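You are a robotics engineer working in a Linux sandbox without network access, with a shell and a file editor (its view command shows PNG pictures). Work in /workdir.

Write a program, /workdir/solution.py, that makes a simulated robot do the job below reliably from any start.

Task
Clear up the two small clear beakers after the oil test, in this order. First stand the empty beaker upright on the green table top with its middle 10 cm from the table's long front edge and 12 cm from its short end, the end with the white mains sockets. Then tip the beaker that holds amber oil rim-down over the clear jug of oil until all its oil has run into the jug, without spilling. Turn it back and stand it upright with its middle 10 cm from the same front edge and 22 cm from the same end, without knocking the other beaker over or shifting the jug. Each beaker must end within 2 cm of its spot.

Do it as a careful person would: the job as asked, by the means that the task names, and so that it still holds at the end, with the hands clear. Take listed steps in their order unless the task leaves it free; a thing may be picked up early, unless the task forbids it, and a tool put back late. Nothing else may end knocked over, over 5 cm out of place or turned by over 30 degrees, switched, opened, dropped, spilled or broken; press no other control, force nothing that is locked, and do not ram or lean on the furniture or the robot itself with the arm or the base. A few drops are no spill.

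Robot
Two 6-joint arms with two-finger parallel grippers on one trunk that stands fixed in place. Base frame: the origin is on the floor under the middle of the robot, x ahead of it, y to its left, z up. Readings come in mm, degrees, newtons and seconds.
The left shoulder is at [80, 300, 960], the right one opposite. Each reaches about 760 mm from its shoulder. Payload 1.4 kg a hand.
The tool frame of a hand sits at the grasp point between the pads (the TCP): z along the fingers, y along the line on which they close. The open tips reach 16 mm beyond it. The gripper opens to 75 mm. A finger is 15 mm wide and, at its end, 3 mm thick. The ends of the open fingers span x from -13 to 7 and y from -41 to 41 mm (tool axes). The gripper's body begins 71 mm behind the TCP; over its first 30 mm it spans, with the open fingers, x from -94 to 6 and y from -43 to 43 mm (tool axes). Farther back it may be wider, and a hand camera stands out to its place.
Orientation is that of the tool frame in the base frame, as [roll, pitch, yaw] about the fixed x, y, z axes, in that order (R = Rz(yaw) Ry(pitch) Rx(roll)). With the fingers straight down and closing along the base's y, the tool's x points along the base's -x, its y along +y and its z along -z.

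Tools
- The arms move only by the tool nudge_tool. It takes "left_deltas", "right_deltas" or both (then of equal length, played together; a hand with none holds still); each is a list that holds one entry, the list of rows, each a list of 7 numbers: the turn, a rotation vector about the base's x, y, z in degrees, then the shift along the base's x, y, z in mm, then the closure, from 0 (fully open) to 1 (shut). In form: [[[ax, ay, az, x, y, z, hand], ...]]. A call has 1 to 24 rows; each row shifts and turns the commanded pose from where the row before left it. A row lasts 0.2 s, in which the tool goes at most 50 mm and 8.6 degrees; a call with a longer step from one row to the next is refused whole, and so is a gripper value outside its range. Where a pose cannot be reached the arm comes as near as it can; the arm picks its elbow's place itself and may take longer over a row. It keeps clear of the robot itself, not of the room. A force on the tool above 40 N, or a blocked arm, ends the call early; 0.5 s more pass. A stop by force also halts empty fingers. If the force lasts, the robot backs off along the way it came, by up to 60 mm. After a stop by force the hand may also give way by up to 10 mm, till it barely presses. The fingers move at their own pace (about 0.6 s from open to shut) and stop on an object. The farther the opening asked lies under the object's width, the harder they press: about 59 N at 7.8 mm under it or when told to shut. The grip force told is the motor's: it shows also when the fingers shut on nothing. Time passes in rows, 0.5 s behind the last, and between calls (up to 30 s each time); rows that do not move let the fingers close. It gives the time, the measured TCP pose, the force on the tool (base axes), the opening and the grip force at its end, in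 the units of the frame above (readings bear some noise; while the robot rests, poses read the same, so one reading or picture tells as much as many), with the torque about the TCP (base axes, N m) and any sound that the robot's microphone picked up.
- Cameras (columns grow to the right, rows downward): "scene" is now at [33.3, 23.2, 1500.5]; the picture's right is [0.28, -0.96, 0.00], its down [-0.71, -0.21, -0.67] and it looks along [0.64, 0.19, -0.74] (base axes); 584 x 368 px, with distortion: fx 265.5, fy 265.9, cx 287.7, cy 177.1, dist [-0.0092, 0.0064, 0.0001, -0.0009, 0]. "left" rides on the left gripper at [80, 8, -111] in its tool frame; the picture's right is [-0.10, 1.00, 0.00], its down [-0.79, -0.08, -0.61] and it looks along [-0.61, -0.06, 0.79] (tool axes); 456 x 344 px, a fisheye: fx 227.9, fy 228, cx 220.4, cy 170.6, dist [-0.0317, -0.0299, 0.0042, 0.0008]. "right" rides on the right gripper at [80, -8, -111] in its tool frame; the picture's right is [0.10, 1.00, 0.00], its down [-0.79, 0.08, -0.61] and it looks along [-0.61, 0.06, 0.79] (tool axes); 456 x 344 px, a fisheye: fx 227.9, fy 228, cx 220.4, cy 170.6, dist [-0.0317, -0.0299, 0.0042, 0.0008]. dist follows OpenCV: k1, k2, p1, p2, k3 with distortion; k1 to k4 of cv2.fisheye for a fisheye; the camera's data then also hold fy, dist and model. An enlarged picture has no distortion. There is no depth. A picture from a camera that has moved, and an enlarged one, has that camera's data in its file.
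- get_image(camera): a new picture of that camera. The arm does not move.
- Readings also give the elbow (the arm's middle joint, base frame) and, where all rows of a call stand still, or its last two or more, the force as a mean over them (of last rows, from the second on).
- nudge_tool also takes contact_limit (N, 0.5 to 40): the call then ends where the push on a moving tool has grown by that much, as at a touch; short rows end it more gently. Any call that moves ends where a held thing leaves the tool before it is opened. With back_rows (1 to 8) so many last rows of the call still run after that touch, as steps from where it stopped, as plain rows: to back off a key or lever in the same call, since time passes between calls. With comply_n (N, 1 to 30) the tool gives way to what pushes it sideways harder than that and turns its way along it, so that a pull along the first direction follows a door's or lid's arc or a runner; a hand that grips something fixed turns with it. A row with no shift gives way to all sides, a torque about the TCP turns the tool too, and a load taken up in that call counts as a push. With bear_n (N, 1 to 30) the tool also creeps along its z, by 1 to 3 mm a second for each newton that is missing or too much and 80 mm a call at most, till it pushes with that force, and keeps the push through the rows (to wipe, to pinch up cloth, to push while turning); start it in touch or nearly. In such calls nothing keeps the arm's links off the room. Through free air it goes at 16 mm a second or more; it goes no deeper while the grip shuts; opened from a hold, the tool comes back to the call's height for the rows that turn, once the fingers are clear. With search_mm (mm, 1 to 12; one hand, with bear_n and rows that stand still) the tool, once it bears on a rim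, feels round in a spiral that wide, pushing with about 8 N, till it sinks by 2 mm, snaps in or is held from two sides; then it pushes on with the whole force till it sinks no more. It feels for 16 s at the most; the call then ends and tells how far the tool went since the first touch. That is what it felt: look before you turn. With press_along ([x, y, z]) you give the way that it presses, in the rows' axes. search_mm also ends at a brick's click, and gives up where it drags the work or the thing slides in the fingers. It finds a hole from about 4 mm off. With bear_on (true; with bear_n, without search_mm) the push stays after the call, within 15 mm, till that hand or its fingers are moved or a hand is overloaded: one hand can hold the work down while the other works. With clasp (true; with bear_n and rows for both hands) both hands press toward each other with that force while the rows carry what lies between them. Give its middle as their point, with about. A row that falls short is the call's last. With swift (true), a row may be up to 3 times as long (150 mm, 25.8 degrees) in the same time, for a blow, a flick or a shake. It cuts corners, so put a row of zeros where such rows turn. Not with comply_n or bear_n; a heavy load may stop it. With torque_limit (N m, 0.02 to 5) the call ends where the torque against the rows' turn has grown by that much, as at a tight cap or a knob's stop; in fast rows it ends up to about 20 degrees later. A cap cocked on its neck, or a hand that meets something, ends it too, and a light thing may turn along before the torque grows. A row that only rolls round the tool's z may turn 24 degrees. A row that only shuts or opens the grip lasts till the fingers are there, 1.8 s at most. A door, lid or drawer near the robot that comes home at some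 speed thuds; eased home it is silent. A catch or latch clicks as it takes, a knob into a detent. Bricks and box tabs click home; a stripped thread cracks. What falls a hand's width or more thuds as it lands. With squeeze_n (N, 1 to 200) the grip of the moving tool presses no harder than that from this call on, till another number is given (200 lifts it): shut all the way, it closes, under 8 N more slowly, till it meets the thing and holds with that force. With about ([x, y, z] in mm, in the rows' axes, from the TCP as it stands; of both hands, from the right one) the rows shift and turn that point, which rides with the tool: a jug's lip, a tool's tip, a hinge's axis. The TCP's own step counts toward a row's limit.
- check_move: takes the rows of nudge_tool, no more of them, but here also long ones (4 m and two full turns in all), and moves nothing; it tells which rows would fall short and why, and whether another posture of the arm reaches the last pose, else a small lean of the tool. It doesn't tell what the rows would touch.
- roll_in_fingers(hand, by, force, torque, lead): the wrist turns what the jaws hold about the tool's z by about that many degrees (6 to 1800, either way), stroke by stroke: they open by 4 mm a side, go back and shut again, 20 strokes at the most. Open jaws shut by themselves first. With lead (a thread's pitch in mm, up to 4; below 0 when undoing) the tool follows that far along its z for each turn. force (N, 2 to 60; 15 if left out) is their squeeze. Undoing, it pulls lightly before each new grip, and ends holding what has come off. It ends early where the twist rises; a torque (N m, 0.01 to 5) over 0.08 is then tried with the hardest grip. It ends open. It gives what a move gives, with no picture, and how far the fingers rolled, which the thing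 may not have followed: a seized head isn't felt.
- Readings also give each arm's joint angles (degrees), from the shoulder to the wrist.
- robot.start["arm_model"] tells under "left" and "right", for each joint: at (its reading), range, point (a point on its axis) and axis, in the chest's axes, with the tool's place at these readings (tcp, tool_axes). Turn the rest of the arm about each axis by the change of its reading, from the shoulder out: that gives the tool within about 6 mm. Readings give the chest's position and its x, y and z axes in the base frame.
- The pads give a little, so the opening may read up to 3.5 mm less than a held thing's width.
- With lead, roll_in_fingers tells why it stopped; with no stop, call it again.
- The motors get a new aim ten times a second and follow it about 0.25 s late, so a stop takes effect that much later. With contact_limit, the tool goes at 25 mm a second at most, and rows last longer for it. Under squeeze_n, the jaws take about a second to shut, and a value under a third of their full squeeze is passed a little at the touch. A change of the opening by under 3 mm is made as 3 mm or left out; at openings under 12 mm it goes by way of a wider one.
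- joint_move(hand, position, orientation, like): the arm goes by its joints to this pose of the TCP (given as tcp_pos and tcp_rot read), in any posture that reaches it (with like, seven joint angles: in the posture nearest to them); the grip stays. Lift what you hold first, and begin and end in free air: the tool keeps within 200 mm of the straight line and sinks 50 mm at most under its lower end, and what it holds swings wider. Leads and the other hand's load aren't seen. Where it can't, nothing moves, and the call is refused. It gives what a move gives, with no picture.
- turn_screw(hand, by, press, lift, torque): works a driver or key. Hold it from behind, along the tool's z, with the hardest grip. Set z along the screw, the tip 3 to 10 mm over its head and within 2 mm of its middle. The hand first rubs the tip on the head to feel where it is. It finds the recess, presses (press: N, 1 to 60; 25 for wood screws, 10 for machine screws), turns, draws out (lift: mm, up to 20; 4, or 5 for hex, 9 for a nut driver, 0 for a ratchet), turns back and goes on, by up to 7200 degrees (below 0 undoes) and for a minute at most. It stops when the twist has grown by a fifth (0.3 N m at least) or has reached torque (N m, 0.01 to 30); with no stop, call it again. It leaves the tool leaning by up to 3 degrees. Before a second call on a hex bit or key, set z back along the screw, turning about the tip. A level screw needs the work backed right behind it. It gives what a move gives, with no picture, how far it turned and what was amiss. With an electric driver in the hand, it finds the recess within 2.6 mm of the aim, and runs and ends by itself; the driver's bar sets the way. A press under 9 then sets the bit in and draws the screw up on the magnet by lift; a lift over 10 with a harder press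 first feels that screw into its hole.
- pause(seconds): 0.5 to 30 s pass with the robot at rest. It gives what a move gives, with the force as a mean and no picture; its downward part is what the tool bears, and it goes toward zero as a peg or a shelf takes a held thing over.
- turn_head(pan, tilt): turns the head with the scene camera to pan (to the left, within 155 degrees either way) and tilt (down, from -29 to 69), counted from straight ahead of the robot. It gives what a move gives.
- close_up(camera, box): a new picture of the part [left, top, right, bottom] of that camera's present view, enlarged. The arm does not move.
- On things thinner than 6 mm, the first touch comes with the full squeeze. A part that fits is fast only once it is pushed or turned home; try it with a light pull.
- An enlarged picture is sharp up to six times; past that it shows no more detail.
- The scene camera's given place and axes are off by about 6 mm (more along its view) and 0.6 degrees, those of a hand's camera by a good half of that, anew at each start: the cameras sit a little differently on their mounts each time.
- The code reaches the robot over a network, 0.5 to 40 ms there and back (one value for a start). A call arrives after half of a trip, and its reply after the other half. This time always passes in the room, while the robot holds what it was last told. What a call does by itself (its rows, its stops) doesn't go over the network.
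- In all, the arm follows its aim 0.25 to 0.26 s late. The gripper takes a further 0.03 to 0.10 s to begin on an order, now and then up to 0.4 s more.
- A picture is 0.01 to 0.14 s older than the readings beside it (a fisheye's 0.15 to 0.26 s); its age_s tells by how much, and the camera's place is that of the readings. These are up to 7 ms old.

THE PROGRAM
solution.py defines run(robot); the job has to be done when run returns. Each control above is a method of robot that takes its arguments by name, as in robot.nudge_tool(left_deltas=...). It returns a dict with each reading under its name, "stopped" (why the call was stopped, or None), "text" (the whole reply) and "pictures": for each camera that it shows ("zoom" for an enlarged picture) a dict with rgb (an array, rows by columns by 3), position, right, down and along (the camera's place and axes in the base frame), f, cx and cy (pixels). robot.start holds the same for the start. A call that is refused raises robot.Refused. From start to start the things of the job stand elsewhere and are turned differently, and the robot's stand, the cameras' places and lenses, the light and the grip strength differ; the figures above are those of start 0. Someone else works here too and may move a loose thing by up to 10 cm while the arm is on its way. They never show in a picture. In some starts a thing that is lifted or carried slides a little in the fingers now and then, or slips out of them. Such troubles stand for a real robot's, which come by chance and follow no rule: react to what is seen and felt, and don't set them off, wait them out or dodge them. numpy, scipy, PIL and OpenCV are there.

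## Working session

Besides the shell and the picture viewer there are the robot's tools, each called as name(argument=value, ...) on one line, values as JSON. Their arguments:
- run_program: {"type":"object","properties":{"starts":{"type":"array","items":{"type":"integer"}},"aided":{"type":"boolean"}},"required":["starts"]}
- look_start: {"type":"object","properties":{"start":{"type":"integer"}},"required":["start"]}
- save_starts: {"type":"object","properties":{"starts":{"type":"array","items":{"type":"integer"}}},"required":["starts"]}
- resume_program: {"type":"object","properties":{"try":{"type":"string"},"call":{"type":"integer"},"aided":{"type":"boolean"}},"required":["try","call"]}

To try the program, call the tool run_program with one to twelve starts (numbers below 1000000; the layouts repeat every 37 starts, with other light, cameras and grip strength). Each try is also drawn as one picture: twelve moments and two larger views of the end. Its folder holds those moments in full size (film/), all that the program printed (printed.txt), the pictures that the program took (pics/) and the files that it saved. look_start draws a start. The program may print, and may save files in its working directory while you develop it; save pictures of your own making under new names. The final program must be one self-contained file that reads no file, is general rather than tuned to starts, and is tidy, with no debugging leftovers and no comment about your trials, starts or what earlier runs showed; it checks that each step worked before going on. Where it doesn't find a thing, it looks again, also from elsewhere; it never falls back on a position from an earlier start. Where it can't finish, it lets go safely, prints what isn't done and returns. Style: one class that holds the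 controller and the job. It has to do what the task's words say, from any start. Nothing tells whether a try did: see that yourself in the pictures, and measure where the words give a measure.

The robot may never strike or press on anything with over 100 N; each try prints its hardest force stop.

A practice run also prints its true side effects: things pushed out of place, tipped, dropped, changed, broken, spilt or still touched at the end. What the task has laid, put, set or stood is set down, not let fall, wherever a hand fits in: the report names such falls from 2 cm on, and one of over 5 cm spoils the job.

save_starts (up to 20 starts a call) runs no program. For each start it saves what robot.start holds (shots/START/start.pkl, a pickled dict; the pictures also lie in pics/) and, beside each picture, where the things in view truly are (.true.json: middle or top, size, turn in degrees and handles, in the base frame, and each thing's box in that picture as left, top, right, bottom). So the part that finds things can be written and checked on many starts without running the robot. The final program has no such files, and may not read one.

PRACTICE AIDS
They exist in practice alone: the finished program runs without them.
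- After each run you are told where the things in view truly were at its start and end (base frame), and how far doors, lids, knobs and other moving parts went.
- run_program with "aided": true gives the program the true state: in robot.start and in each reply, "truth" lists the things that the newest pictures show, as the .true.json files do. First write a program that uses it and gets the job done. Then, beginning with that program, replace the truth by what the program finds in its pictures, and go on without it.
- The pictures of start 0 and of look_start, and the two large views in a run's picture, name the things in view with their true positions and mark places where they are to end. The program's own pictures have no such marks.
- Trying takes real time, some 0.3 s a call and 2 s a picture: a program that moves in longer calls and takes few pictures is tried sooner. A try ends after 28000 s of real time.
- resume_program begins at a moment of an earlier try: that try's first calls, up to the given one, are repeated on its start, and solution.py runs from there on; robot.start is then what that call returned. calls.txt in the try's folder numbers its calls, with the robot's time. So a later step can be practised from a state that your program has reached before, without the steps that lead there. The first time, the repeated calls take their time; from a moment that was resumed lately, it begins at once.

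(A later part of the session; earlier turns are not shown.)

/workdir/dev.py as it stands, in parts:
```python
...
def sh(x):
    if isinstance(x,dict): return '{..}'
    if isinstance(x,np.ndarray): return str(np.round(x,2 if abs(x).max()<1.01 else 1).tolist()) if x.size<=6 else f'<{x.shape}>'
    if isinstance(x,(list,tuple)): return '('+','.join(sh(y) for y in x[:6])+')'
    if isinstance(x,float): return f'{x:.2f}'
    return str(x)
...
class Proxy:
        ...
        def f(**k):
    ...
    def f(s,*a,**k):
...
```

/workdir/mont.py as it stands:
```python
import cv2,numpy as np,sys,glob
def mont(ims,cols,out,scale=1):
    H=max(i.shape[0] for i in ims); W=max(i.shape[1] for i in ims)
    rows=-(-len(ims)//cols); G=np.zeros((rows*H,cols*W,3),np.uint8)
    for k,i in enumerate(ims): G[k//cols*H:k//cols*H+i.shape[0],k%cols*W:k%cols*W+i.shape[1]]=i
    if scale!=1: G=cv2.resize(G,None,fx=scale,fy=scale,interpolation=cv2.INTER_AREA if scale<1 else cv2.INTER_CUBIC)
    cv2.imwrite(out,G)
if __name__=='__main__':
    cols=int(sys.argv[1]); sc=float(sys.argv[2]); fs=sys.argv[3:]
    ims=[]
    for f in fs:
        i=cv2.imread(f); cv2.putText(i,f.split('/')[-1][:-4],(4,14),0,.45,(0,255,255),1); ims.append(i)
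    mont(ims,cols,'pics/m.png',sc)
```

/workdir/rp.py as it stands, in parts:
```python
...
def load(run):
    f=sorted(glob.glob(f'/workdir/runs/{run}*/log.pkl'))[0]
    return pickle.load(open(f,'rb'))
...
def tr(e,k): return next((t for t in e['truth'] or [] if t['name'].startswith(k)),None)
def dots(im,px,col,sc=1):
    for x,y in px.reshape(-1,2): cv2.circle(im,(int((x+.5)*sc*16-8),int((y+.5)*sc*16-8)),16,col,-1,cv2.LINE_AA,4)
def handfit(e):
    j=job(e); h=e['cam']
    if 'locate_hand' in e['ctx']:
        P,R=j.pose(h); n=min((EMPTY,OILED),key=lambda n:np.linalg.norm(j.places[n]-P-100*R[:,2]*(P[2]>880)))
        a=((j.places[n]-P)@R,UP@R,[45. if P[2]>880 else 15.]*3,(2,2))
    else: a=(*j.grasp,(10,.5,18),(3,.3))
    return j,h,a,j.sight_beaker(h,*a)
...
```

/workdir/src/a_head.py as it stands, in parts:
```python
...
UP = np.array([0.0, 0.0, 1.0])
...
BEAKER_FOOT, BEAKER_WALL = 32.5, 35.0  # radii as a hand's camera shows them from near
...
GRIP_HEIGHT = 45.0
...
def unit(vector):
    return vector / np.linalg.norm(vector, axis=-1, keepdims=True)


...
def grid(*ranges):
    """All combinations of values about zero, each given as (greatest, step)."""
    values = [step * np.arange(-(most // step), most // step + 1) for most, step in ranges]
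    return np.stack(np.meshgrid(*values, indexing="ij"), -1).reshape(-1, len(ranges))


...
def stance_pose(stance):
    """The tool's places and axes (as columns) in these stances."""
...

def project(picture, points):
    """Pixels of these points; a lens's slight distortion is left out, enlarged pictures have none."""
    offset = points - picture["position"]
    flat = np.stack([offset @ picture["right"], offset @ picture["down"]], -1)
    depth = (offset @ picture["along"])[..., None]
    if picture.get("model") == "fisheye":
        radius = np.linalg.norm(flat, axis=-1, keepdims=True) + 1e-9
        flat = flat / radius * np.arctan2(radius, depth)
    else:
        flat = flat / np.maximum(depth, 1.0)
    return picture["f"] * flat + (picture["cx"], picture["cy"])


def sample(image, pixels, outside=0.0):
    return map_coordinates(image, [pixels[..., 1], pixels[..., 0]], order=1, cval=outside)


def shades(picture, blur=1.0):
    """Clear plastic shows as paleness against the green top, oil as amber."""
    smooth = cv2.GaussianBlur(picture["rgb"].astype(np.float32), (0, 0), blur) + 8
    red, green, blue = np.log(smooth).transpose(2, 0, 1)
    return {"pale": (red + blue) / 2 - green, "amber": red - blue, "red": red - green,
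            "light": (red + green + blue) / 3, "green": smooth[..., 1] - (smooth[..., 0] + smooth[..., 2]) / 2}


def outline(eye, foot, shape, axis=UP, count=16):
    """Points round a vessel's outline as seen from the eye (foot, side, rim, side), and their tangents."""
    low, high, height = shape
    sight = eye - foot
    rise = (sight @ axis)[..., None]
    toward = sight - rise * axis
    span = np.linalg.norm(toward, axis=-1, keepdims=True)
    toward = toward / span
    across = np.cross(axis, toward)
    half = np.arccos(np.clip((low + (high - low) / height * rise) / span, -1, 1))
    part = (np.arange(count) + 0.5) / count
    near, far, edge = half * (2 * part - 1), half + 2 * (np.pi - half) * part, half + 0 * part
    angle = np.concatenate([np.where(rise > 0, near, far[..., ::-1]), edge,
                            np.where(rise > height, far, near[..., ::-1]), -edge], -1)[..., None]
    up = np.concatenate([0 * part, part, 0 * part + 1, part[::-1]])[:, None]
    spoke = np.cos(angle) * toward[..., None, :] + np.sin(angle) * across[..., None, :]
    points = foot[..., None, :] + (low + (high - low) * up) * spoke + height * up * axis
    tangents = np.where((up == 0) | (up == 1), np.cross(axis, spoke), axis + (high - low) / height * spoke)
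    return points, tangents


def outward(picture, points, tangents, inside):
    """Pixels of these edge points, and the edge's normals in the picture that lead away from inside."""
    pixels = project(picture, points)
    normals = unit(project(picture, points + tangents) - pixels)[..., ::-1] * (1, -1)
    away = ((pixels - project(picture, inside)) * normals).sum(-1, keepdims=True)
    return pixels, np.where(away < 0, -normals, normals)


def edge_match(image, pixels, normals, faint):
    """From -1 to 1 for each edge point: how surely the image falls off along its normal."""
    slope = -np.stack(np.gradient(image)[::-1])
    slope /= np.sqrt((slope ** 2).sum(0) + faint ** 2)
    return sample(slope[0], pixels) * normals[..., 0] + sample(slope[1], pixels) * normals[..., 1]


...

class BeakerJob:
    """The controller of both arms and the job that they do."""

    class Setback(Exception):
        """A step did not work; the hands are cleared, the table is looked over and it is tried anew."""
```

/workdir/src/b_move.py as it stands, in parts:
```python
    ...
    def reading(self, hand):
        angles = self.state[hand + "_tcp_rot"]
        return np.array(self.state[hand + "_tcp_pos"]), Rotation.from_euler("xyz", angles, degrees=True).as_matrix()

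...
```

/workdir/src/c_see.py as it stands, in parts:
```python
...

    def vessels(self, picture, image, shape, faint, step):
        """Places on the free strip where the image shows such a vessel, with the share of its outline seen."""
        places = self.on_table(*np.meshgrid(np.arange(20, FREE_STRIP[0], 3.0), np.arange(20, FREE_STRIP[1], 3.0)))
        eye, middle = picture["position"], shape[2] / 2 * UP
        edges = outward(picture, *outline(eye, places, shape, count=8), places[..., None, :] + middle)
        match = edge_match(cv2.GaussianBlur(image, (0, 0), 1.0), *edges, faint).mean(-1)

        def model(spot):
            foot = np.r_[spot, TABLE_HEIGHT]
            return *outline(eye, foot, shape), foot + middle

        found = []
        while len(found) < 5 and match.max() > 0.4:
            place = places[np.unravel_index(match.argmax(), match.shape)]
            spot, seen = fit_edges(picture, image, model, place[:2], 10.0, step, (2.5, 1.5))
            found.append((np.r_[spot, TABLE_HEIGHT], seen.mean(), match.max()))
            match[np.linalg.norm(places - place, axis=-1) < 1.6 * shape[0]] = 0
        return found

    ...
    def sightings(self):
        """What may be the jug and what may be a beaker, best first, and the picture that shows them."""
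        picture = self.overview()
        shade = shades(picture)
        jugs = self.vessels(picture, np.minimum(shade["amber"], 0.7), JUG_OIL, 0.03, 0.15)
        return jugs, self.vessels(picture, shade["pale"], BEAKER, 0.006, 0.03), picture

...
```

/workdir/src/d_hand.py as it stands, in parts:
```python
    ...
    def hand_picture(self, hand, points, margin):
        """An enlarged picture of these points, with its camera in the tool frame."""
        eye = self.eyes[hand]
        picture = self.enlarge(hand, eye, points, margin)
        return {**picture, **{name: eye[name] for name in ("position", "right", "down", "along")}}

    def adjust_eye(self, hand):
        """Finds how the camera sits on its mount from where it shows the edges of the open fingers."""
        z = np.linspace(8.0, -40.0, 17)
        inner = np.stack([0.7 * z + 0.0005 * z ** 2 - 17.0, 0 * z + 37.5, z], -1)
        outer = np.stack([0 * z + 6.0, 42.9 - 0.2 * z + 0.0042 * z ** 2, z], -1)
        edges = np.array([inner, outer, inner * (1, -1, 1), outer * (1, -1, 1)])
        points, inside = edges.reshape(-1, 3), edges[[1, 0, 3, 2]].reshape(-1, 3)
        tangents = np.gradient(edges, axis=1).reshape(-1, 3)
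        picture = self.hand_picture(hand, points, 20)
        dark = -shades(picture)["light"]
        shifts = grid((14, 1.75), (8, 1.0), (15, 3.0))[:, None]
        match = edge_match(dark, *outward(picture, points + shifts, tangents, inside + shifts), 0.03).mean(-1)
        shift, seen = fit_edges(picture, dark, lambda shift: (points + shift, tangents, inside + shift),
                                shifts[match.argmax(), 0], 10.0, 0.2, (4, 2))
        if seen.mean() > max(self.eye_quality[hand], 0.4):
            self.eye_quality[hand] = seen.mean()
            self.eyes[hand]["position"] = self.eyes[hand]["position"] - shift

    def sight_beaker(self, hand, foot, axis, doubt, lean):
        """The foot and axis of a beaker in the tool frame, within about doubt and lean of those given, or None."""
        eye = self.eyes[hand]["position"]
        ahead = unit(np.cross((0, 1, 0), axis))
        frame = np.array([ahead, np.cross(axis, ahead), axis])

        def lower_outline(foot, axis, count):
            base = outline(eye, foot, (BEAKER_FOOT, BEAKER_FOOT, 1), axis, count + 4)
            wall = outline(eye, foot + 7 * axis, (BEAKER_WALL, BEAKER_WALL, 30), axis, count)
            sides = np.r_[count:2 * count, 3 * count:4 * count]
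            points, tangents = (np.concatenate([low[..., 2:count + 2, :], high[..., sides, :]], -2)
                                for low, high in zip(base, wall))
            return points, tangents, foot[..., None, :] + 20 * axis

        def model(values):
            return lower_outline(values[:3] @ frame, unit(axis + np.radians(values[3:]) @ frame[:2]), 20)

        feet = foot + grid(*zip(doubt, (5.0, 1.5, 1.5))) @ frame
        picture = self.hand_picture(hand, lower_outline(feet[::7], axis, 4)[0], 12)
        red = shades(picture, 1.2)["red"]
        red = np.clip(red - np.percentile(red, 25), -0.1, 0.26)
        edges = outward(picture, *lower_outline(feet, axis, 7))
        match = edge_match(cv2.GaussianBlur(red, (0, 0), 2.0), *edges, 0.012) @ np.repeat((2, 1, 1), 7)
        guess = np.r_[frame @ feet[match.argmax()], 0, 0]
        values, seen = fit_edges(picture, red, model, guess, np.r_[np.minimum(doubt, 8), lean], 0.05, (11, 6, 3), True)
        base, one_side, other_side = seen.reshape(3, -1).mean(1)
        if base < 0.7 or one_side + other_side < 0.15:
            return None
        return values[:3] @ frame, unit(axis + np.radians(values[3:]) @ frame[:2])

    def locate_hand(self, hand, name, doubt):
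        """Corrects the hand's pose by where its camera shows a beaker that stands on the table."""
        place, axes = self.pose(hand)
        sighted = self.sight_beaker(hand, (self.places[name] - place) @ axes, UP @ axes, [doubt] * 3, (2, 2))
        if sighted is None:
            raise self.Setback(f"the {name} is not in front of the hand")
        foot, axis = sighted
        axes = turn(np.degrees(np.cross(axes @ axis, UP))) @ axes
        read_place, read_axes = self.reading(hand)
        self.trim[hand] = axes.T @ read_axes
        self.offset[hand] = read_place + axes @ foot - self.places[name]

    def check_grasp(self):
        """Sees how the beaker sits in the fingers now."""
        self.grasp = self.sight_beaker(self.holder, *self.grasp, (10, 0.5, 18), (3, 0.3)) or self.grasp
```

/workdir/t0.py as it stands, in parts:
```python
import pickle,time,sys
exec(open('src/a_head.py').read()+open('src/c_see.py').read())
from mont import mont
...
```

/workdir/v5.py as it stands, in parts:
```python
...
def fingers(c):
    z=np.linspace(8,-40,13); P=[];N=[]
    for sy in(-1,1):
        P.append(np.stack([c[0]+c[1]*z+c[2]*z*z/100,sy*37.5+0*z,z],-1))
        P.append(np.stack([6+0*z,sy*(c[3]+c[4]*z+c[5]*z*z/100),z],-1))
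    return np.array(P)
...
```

View /workdir/pics/m.png

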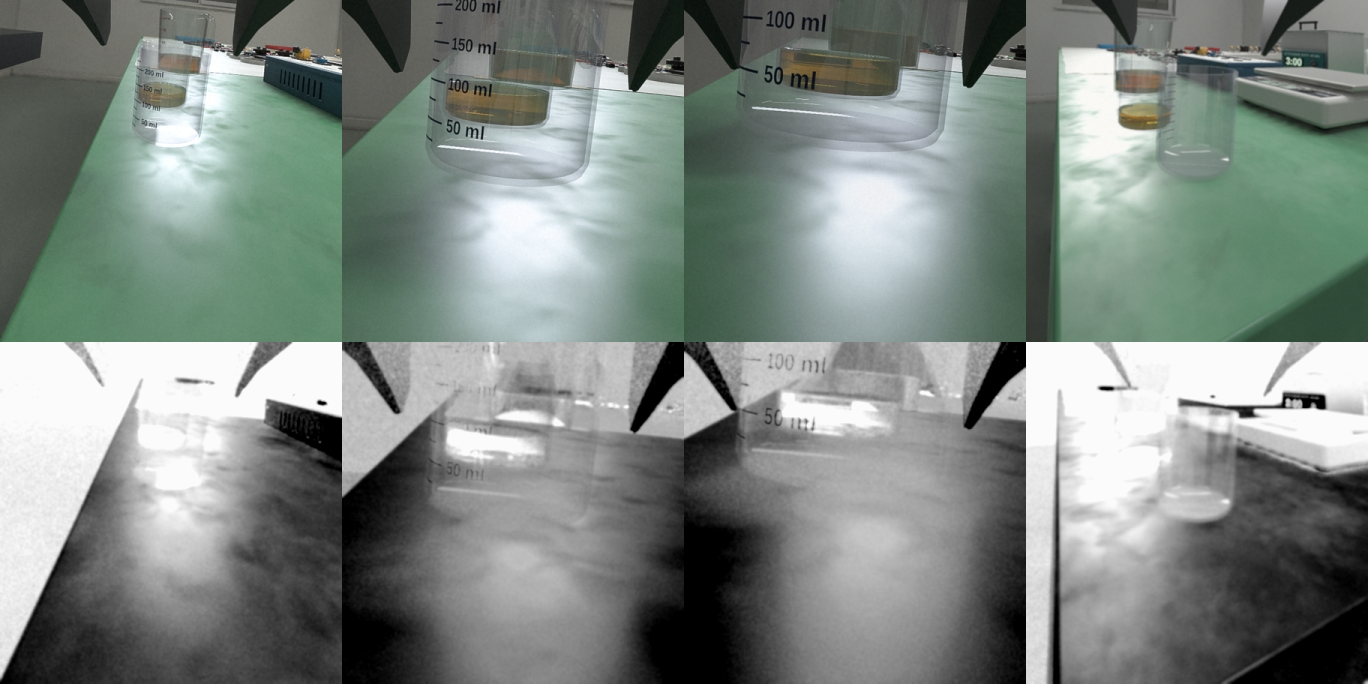

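```bash
cd /workdir && python3 - <<'E'
s=open('src/a_head.py').read()
old=s[s.index("def edge_match"):s.index("class BeakerJob")]
s=s.replace(old,'''def edge_sensor(image, faint, either_way=None):
    """A function that tells, from -1 to 1, how surely the image falls off at pixels along normals.

    A slope of faint a pixel is a fair edge; a second image may rise or fall there instead.
    """
    def field(layer):
        slope = -np.stack(np.gradient(layer)[::-1])
        return slope / np.sqrt((slope ** 2).sum(0) + faint ** 2)

    fields = [field(layer) for layer in (image, either_way) if layer is not None]

    def sense(pixels, normals):
        falls = [sample(across, pixels) * normals[..., 0] + sample(down, pixels) * normals[..., 1]
                 for across, down in fields]
        return np.max([falls[0], *np.abs(falls[1:])], axis=0)

    return sense


def fit_edges(picture, sense, model, guess, doubt, reaches):
    """Adjusts a model (values -> points, tangents, inside) to the edges sensed within so many pixels of it.

    Returns the values and, for each point, whether it lies on an edge.
    """
    values = guess = np.asarray(guess, float)
    stiffness = np.diag(np.broadcast_to(2.0 / np.asarray(doubt), guess.shape) ** 2)
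    for reach in reaches:
        pixels, normals = outward(picture, *model(values))
        offsets = np.arange(-reach, reach + 0.1, 0.25)
        falls = sense(pixels + offsets[:, None, None] * normals, normals)
        best = falls.argmax(0)
        clear = np.clip(falls.max(0), 0, 1) * (np.abs(offsets[best]) < reach)
        slopes = np.array([((project(picture, model(values + nudge)[0]) - pixels) * normals).sum(1)
                           for nudge in np.eye(len(values))])
        change = np.zeros(len(values))
        for scale in np.geomspace(reach, reach / 3, 8):
            weighted = slopes * clear ** 2 / (1 + ((change @ slopes - offsets[best]) / scale) ** 2) ** 2
            change = np.linalg.solve(weighted @ slopes.T + stiffness,
                                     weighted @ offsets[best] + stiffness @ (guess - values))
        values = values + change
    return values, (clear > 0.45) & (np.abs(change @ slopes - offsets[best]) < 0.6 * reach)


''')
open('src/a_head.py','w').write(s)

s=open('src/c_see.py').read()
s=s.replace("def vessels(self, picture, image, shape, faint, step):","def vessels(self, picture, image, shape, faint):")
s=s.replace('''        match = edge_match(cv2.GaussianBlur(image, (0, 0), 1.0), *edges, faint).mean(-1)
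''','''        match = edge_sensor(cv2.GaussianBlur(image, (0, 0), 1.0), faint)(*edges).mean(-1)
        sense = edge_sensor(image, 2 * faint)
''').replace("fit_edges(picture, image, model, place[:2], 10.0, step, (2.5, 1.5))","fit_edges(picture, sense, model, place[:2], 10.0, (3, 2))")
s=s.replace("JUG_OIL, 0.03, 0.15)","JUG_OIL, 0.03)").replace("BEAKER, 0.006, 0.03)","BEAKER, 0.006)")
open('src/c_see.py','w').write(s)

s=open('src/d_hand.py').read()
old=s[s.index("        dark = -shades"):s.index("        if seen.mean() > max(")]
s=s.replace(old,'''        sense = edge_sensor(-shades(picture)["light"], 0.06)
        shifts = grid((14, 1.75), (8, 1.0), (15, 3.0))[:, None]
        match = sense(*outward(picture, points + shifts, tangents, inside + shifts)).mean(-1)
        shift, seen = fit_edges(picture, sense, lambda shift: (points + shift, tangents, inside + shift),
                                shifts[match.argmax(), 0], 10.0, (4, 2.5))
''')
old=s[s.index("        feet = foot + grid("):s.index("    def locate_hand")]
s=s.replace(old,'''        def best_foot(feet, count):
            """The outline that lies on edges and has none just outside it: the wall shows inner edges too."""
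            pixels, normals = outward(picture, *lower_outline(feet, axis, count))
            wall = 2.2 * picture["f"] / np.linalg.norm(foot - eye)
            match = sense(pixels, normals) - 0.6 * np.maximum(sense(pixels + wall * normals, normals), 0)
            return feet[(match @ np.repeat((2, 1, 1), count)).argmax()]

        coarse = np.maximum(doubt, 10) / (5, 22, 22)
        feet = foot + grid(*zip(doubt, coarse)) @ frame
        picture = self.hand_picture(hand, lower_outline(feet[::7], axis, 4)[0], 12)
        shade = shades(picture, 1.3)
        red = np.clip(shade["red"] - np.percentile(shade["red"], 25), -0.1, 0.3)
        red, light = (layer - cv2.GaussianBlur(layer, (0, 0), 6) for layer in (red, 0.4 * shade["light"]))
        sense = edge_sensor(red, 0.01, light)
        found = best_foot(feet, 8)
        found = best_foot(found + grid(*zip(np.minimum(doubt, 2.1 * coarse), coarse / 3)) @ frame, 20)
        values, seen = fit_edges(picture, sense, model, np.r_[frame @ found, 0, 0],
                                 np.r_[np.minimum(doubt, 6), lean], (3.5, 3, 2.5))
        base, one_side, other_side = seen.reshape(3, -1).mean(1)
        if base < 0.6 or base + one_side + other_side < 1.2:
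            return None
        return values[:3] @ frame, unit(axis + np.radians(values[3:]) @ frame[:2])

''')
open('src/d_hand.py','w').write(s)
E
cat > t6.py <<'E'
import rp
from rp import *
g=rp.fit_edges; last={}
def spy(*a,**k):
    r=g(*a,**k); last['seen']=r[1]; return r
rp.fit_edges=spy
R35=stance_pose([0,0,0,0,35.])[1]
def bench(runs,maxn=60):
  bad=[];res=[];held=[];sh=[]
  for run in runs:
    L=load(run); grp=[]
    def flush():
        if len(grp)>=3:
            A=np.array([a for _,a in grp]); d=A-np.median(A[1:],0); res.extend(d[1:])
            for (i,_),x,k in zip(grp,d,range(99)):
                if (abs(x)>([12,8,8,6,4] if k==0 else [5,3.5,3,3.5,2.5])).any(): bad.append(f'{run[-3:]}#{i}{x.round().astype(int).tolist()}')
        grp.clear()
    for i,e in enumerate(L[:maxn]):
        c=e['ctx'][-1] if e['ctx'] else ''
        if c not in('locate_hand','check_grasp'): flush(); continue
        j,h,a,r=handfit(e); s=last['seen'].reshape(3,-1).mean(1); sh.append(s)
        if r is None: bad.append(f'{run[-3:]}#{i}{c[0]}None{s.round(1).tolist()}'); continue
        if c=='locate_hand':
            P,R=j.reading(h); ts=[t for t in(tr(e,'grad'),tr(e,'spray')) if t]
            if not ts: continue
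            t=min(ts,key=lambda t:np.linalg.norm(np.array(t['centre'])-P-R@r[0]))
            d=P+R@r[0]-[*t['centre'][:2],800]; hd=unit(R[:,2]*[1,1,0]); F=np.array([hd,np.cross(UP,hd),UP])
            grp.append((i,np.r_[F@d,np.degrees(F@R@r[1])[:2]]))
        else:
            x=np.r_[R35@r[0]+[0,0,45],np.degrees(R35@r[1])[0]]; held.append(x)
            if abs(x).max()>6: bad.append(f'{run[-3:]}#{i}H{x.round().astype(int).tolist()}')
    flush()
  print(len(sh),'pics; rms',np.sqrt((np.array(res)**2).mean(0)),'held',np.mean(held,0),np.std(held,0),'shares',np.percentile(sh,10,axis=0)); print(' '.join(bad))
if __name__=='__main__': bench([f[5:] for p in sys.argv[1:] for f in sorted(glob.glob(f'runs/{p}*'))],45)
E
time python3 t6.py 010 011
```

```text
145 pics; rms [3.  0.9 1.1 0.6 0.3] held [-0.6  0.1  0.4 -0.4] [3.  0.3 2.5 1.4] shares [0.7 0.5 0.5]
rt2#7lNone[0.4, 1.0, 0.0] rt2#16H[9, 1, -4, 2] rt2#22[-4, -3, 21, 2, -1] rt2#23[-15, 1, 6, -3, -1] rt2#25[5, 0, -1, 0, 0] t37#19lNone[0.4, 1.0, 0.3] t44#23lNone[0.4, 0.9, 0.5] t45#21[15, 0, -6, 0, 0] t45#34cNone[0.4, 0.8, 0.5] t45#35cNone[0.4, 0.4, 0.6] t50#21lNone[0.6, 0.4, 0.6] t50#33lNone[0.2, 1.0, 0.6] t50#34lNone[0.2, 0.9, 0.4] t56#13cNone[0.4, 0.5, 0.6] t56#14cNone[0.4, 0.4, 0.6] t62#13cNone[0.5, 0.8, 0.5] t62#14cNone[0.6, 0.6, 0.6] t62#25[25, -5, -5, 2, -4] t62#28[5, 0, -1, 0, 1] t62#29[-6, 0, 2, -1, 0] t67#20[12, 2, -6, 0, -1] t71#8[0, 5, 0, 0, 0]
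real	0m48.884s
user	0m56.578s
sys	0m2.462s
```

```bash
cd /workdir && cat > t7.py <<'E'
import rp
from rp import *
g=rp.fit_edges; last={}
def spy(p,s,m,guess,*a):
    r=g(p,s,m,guess,*a); last.update(seen=r[1],px=project(p,m(r[0])[0]),p=p); return r
rp.fit_edges=spy
ims=[]; cache={}
for a in sys.argv[1:]:
    run,i=a.split('#'); L=cache.setdefault(run,None) or load(run if '_' in run or len(run)==3 else '*_start'+run); cache[run]=L
    j,h,_,r=handfit(L[int(i)]); im=last['p']['rgb'][...,::-1].copy(); px=last['px']
    c=(px.min(0)+px.max(0))/2; w=np.ptp(px[:,0])*.72; sc=380/(2*w)
    M=np.array([[sc,0,190-sc*c[0]],[0,sc,130-sc*c[1]]]); im=cv2.warpAffine(im,M,(380,270),flags=cv2.INTER_CUBIC); q=px*sc+M[:,2]
    dots(im,q[last['seen']],(0,0,255)); dots(im,q[~last['seen']],(255,0,0)); im=im[::-1,::-1].copy(); cv2.putText(im,a,(3,262),0,.5,(0,255,255),1); ims.append(im)
mont(ims,4,'pics/m.png',1)
E
python3 t7.py 010#7 010#22 010#23 37#19 44#23 45#21 45#34 50#21 50#33 56#13 62#25 67#20
```

```text
(no output)
```

View /workdir/pics/m.png

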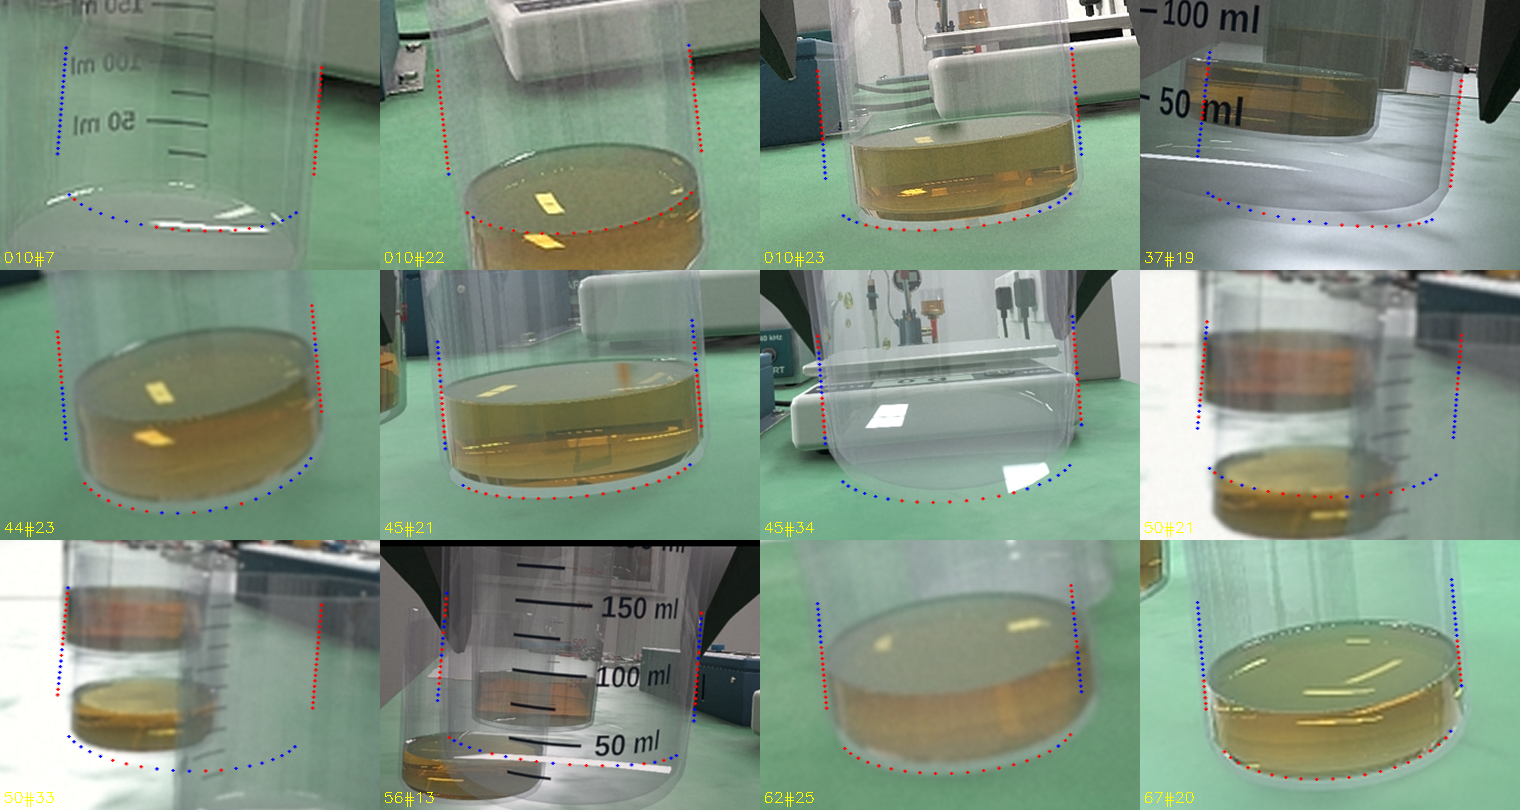

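```bash
cd /workdir && python3 - <<'E'
s=open('src/a_head.py').read()
old=s[s.index("def edge_sensor"):s.index("def fit_edges")]
s=s.replace(old,'''def edge_sensor(image, faint):
    """A function that tells, from -1 to 1, how surely the image falls off at pixels along normals."""
    slope = -np.stack(np.gradient(image))
    down, across = slope / np.sqrt((slope ** 2).sum(0) + faint ** 2)
    return lambda pixels, normals: sample(across, pixels) * normals[..., 0] + sample(down, pixels) * normals[..., 1]


def wall_sensor(picture, distance):
    """The same for the outermost edge of a clear wall, that far away, where it meets the green top."""
    scale = picture["f"] / distance
    red = shades(picture, 0.5 * scale)["red"]
    red = np.clip(red - np.percentile(red, 25), -0.1, 0.3)

    def sense(pixels, normals):
        inner, outer, beyond = (sample(red, pixels + scale * mm * normals, 0.3) for mm in (-0.8, 0.8, 3.5))
        return np.tanh((np.minimum(inner, beyond + 0.11) - np.minimum(outer, beyond + 0.11)) / 0.06)

    return sense


''')
open('src/a_head.py','w').write(s)
s=open('src/d_hand.py').read()
old=s[s.index("    def sight_beaker"):s.index("    def locate_hand")]
s=s.replace(old,'''    def sight_beaker(self, hand, foot, axis, doubt):
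        """The foot and axis of a beaker in the tool frame, or None.

        They are sought within doubt of those given: ahead, sideways and up, and leaning ahead and sideways.
        """
        eye, frame, doubt = self.eyes[hand]["position"], beaker_frame(axis), np.array(doubt, float)
        pivot = foot + GRIP_HEIGHT * axis

        def placed(values):
            leaning = unit(axis + np.tan(np.radians(values[..., 3:])) @ frame[:2])
            return pivot + values[..., :3] @ frame - GRIP_HEIGHT * leaning, leaning

        def model(values, count=20):
            foot, axis = placed(values)
            base = outline(eye, foot, (BEAKER_FOOT, BEAKER_FOOT, 1), axis, count + 2)
            wall = outline(eye, foot + 7 * axis, (BEAKER_WALL, BEAKER_WALL, 30), axis, count)
            sides = np.r_[count:2 * count, 3 * count:4 * count]
            points, tangents = (np.concatenate([low[..., 1:count + 1, :], high[..., sides, :]], -2)
                                for low, high in zip(base, wall))
            return points, tangents, (foot + 20 * axis)[..., None, :]

        def best(choices, count):
            return choices[(sense(*outward(picture, *model(choices, count))) @ np.repeat((2, 1, 1), count)).argmax()]

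        steps = np.maximum(doubt / (6, 28, 28, 1e3, 1e3), (3, 1, 1, 6, 6))
        choices = grid(*zip(doubt, steps))
        picture = self.hand_picture(hand, model(choices[::7], 3)[0], 12)
        sense = wall_sensor(picture, np.linalg.norm(foot - eye))
        guess = best(choices, 6)
        guess = best(guess + grid(*zip(np.minimum(doubt, steps), steps / 2.01)) * (1, 1, 1, 0.5, 0.5), 12)
        values, seen = fit_edges(picture, sense, model, guess, np.minimum(doubt, 5), (7, 4, 3))
        base, one_side, other_side = seen.reshape(3, -1).mean(1)
        return placed(values) if base > 0.6 and base + one_side + other_side > 1 else None

''')
s=s.replace("UP @ axes, [doubt] * 3, (2, 2))","UP @ axes, (doubt, doubt, doubt, 2, 2))").replace("*self.grasp, (10, 0.5, 18), (3, 0.3))","*self.grasp, (9, 0.5, 20, 24, 0.3))")
open('src/d_hand.py','w').write(s)
s=open('src/a_head.py').read()
s=s.replace('''    rise = (sight @ axis)[..., None]
''','''    rise = (sight * axis).sum(-1, keepdims=True)
''').replace('''    points = foot[..., None, :] + (low''','''    axis = axis[..., None, :]
    points = foot[..., None, :] + (low''')
s=s.replace('''def project(picture''','''def beaker_frame(axis):
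    """Ahead, sideways and up (as rows, in the tool frame) for a beaker with that axis between the fingers."""
    ahead = unit(np.cross((0, 1, 0), axis))
    return np.array([ahead, np.cross(axis, ahead), axis])


def project(picture''')
open('src/a_head.py','w').write(s)
s=open('rp.py').read()
s=s.replace("[45. if P[2]>880 else 15.]*3,(2,2))","[45. if P[2]>880 else 15.]*3+[2,2])").replace("a=(*j.grasp,(10,.5,18),(3,.3))","a=(*j.grasp,(9,.5,20,24,.3))")
open('rp.py','w').write(s)
E
time python3 t6.py 010 011
```

```text
145 pics; rms [2.  1.  1.  0.5 0.5] held [-1.3  0.1  0.9 -1. ] [3.  0.3 2.7 3.3] shares [0.6 0.1 0.3]
rt2#7[5, 3, -3, 6, 0] rt2#16cNone[0.4, 0.0, 0.2] rt2#23lNone[0.6, 0.4, 0.6] rt2#26H[-6, 0, 1, 0] rt2#30H[-7, 0, 0, 0] t37#11lNone[0.6, 0.0, 0.2] t37#12lNone[0.0, 0.0, 0.6] t37#18lNone[0.6, 0.0, 0.8] t37#19lNone[0.2, 0.0, 0.4] t37#25lNone[0.4, 0.0, 0.4] t37#31lNone[0.4, 0.0, 0.2] t37#37lNone[0.4, 0.0, 0.4] t37#43lNone[0.8, 0.0, 0.2] t45#34H[4, 0, 7, -11] t45#35H[7, 0, 7, -14] t50#15cNone[0.6, 0.8, 0.0] t50#21lNone[0.6, 0.3, 0.0] t50#27lNone[0.6, 0.1, 0.0] t50#33lNone[0.6, 0.0, 0.0] t50#34lNone[0.0, 0.6, 0.1] t56#13cNone[0.1, 0.6, 0.3] t56#14cNone[0.3, 0.3, 0.1] t62#13cNone[0.4, 0.6, 0.4] t62#14cNone[0.3, 0.6, 0.4] t62#25[1, -3, 5, 2, -4] t62#26[12, 2, -5, 2, -4] t62#40H[-2, 0, 3, -6] t71#8[1, 5, 0, 1, 0] t71#25H[-3, 0, 6, -3] t71#35H[-4, 1, 7, -3]
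real	0m23.439s
user	0m24.882s
sys	0m1.234s
```

```bash
cd /workdir && python3 t7.py 010#16 010#23 45#34 50#15 50#21 56#13 62#13 62#25 62#26 71#8 71#25 71#35
```

```text
(no output)
```

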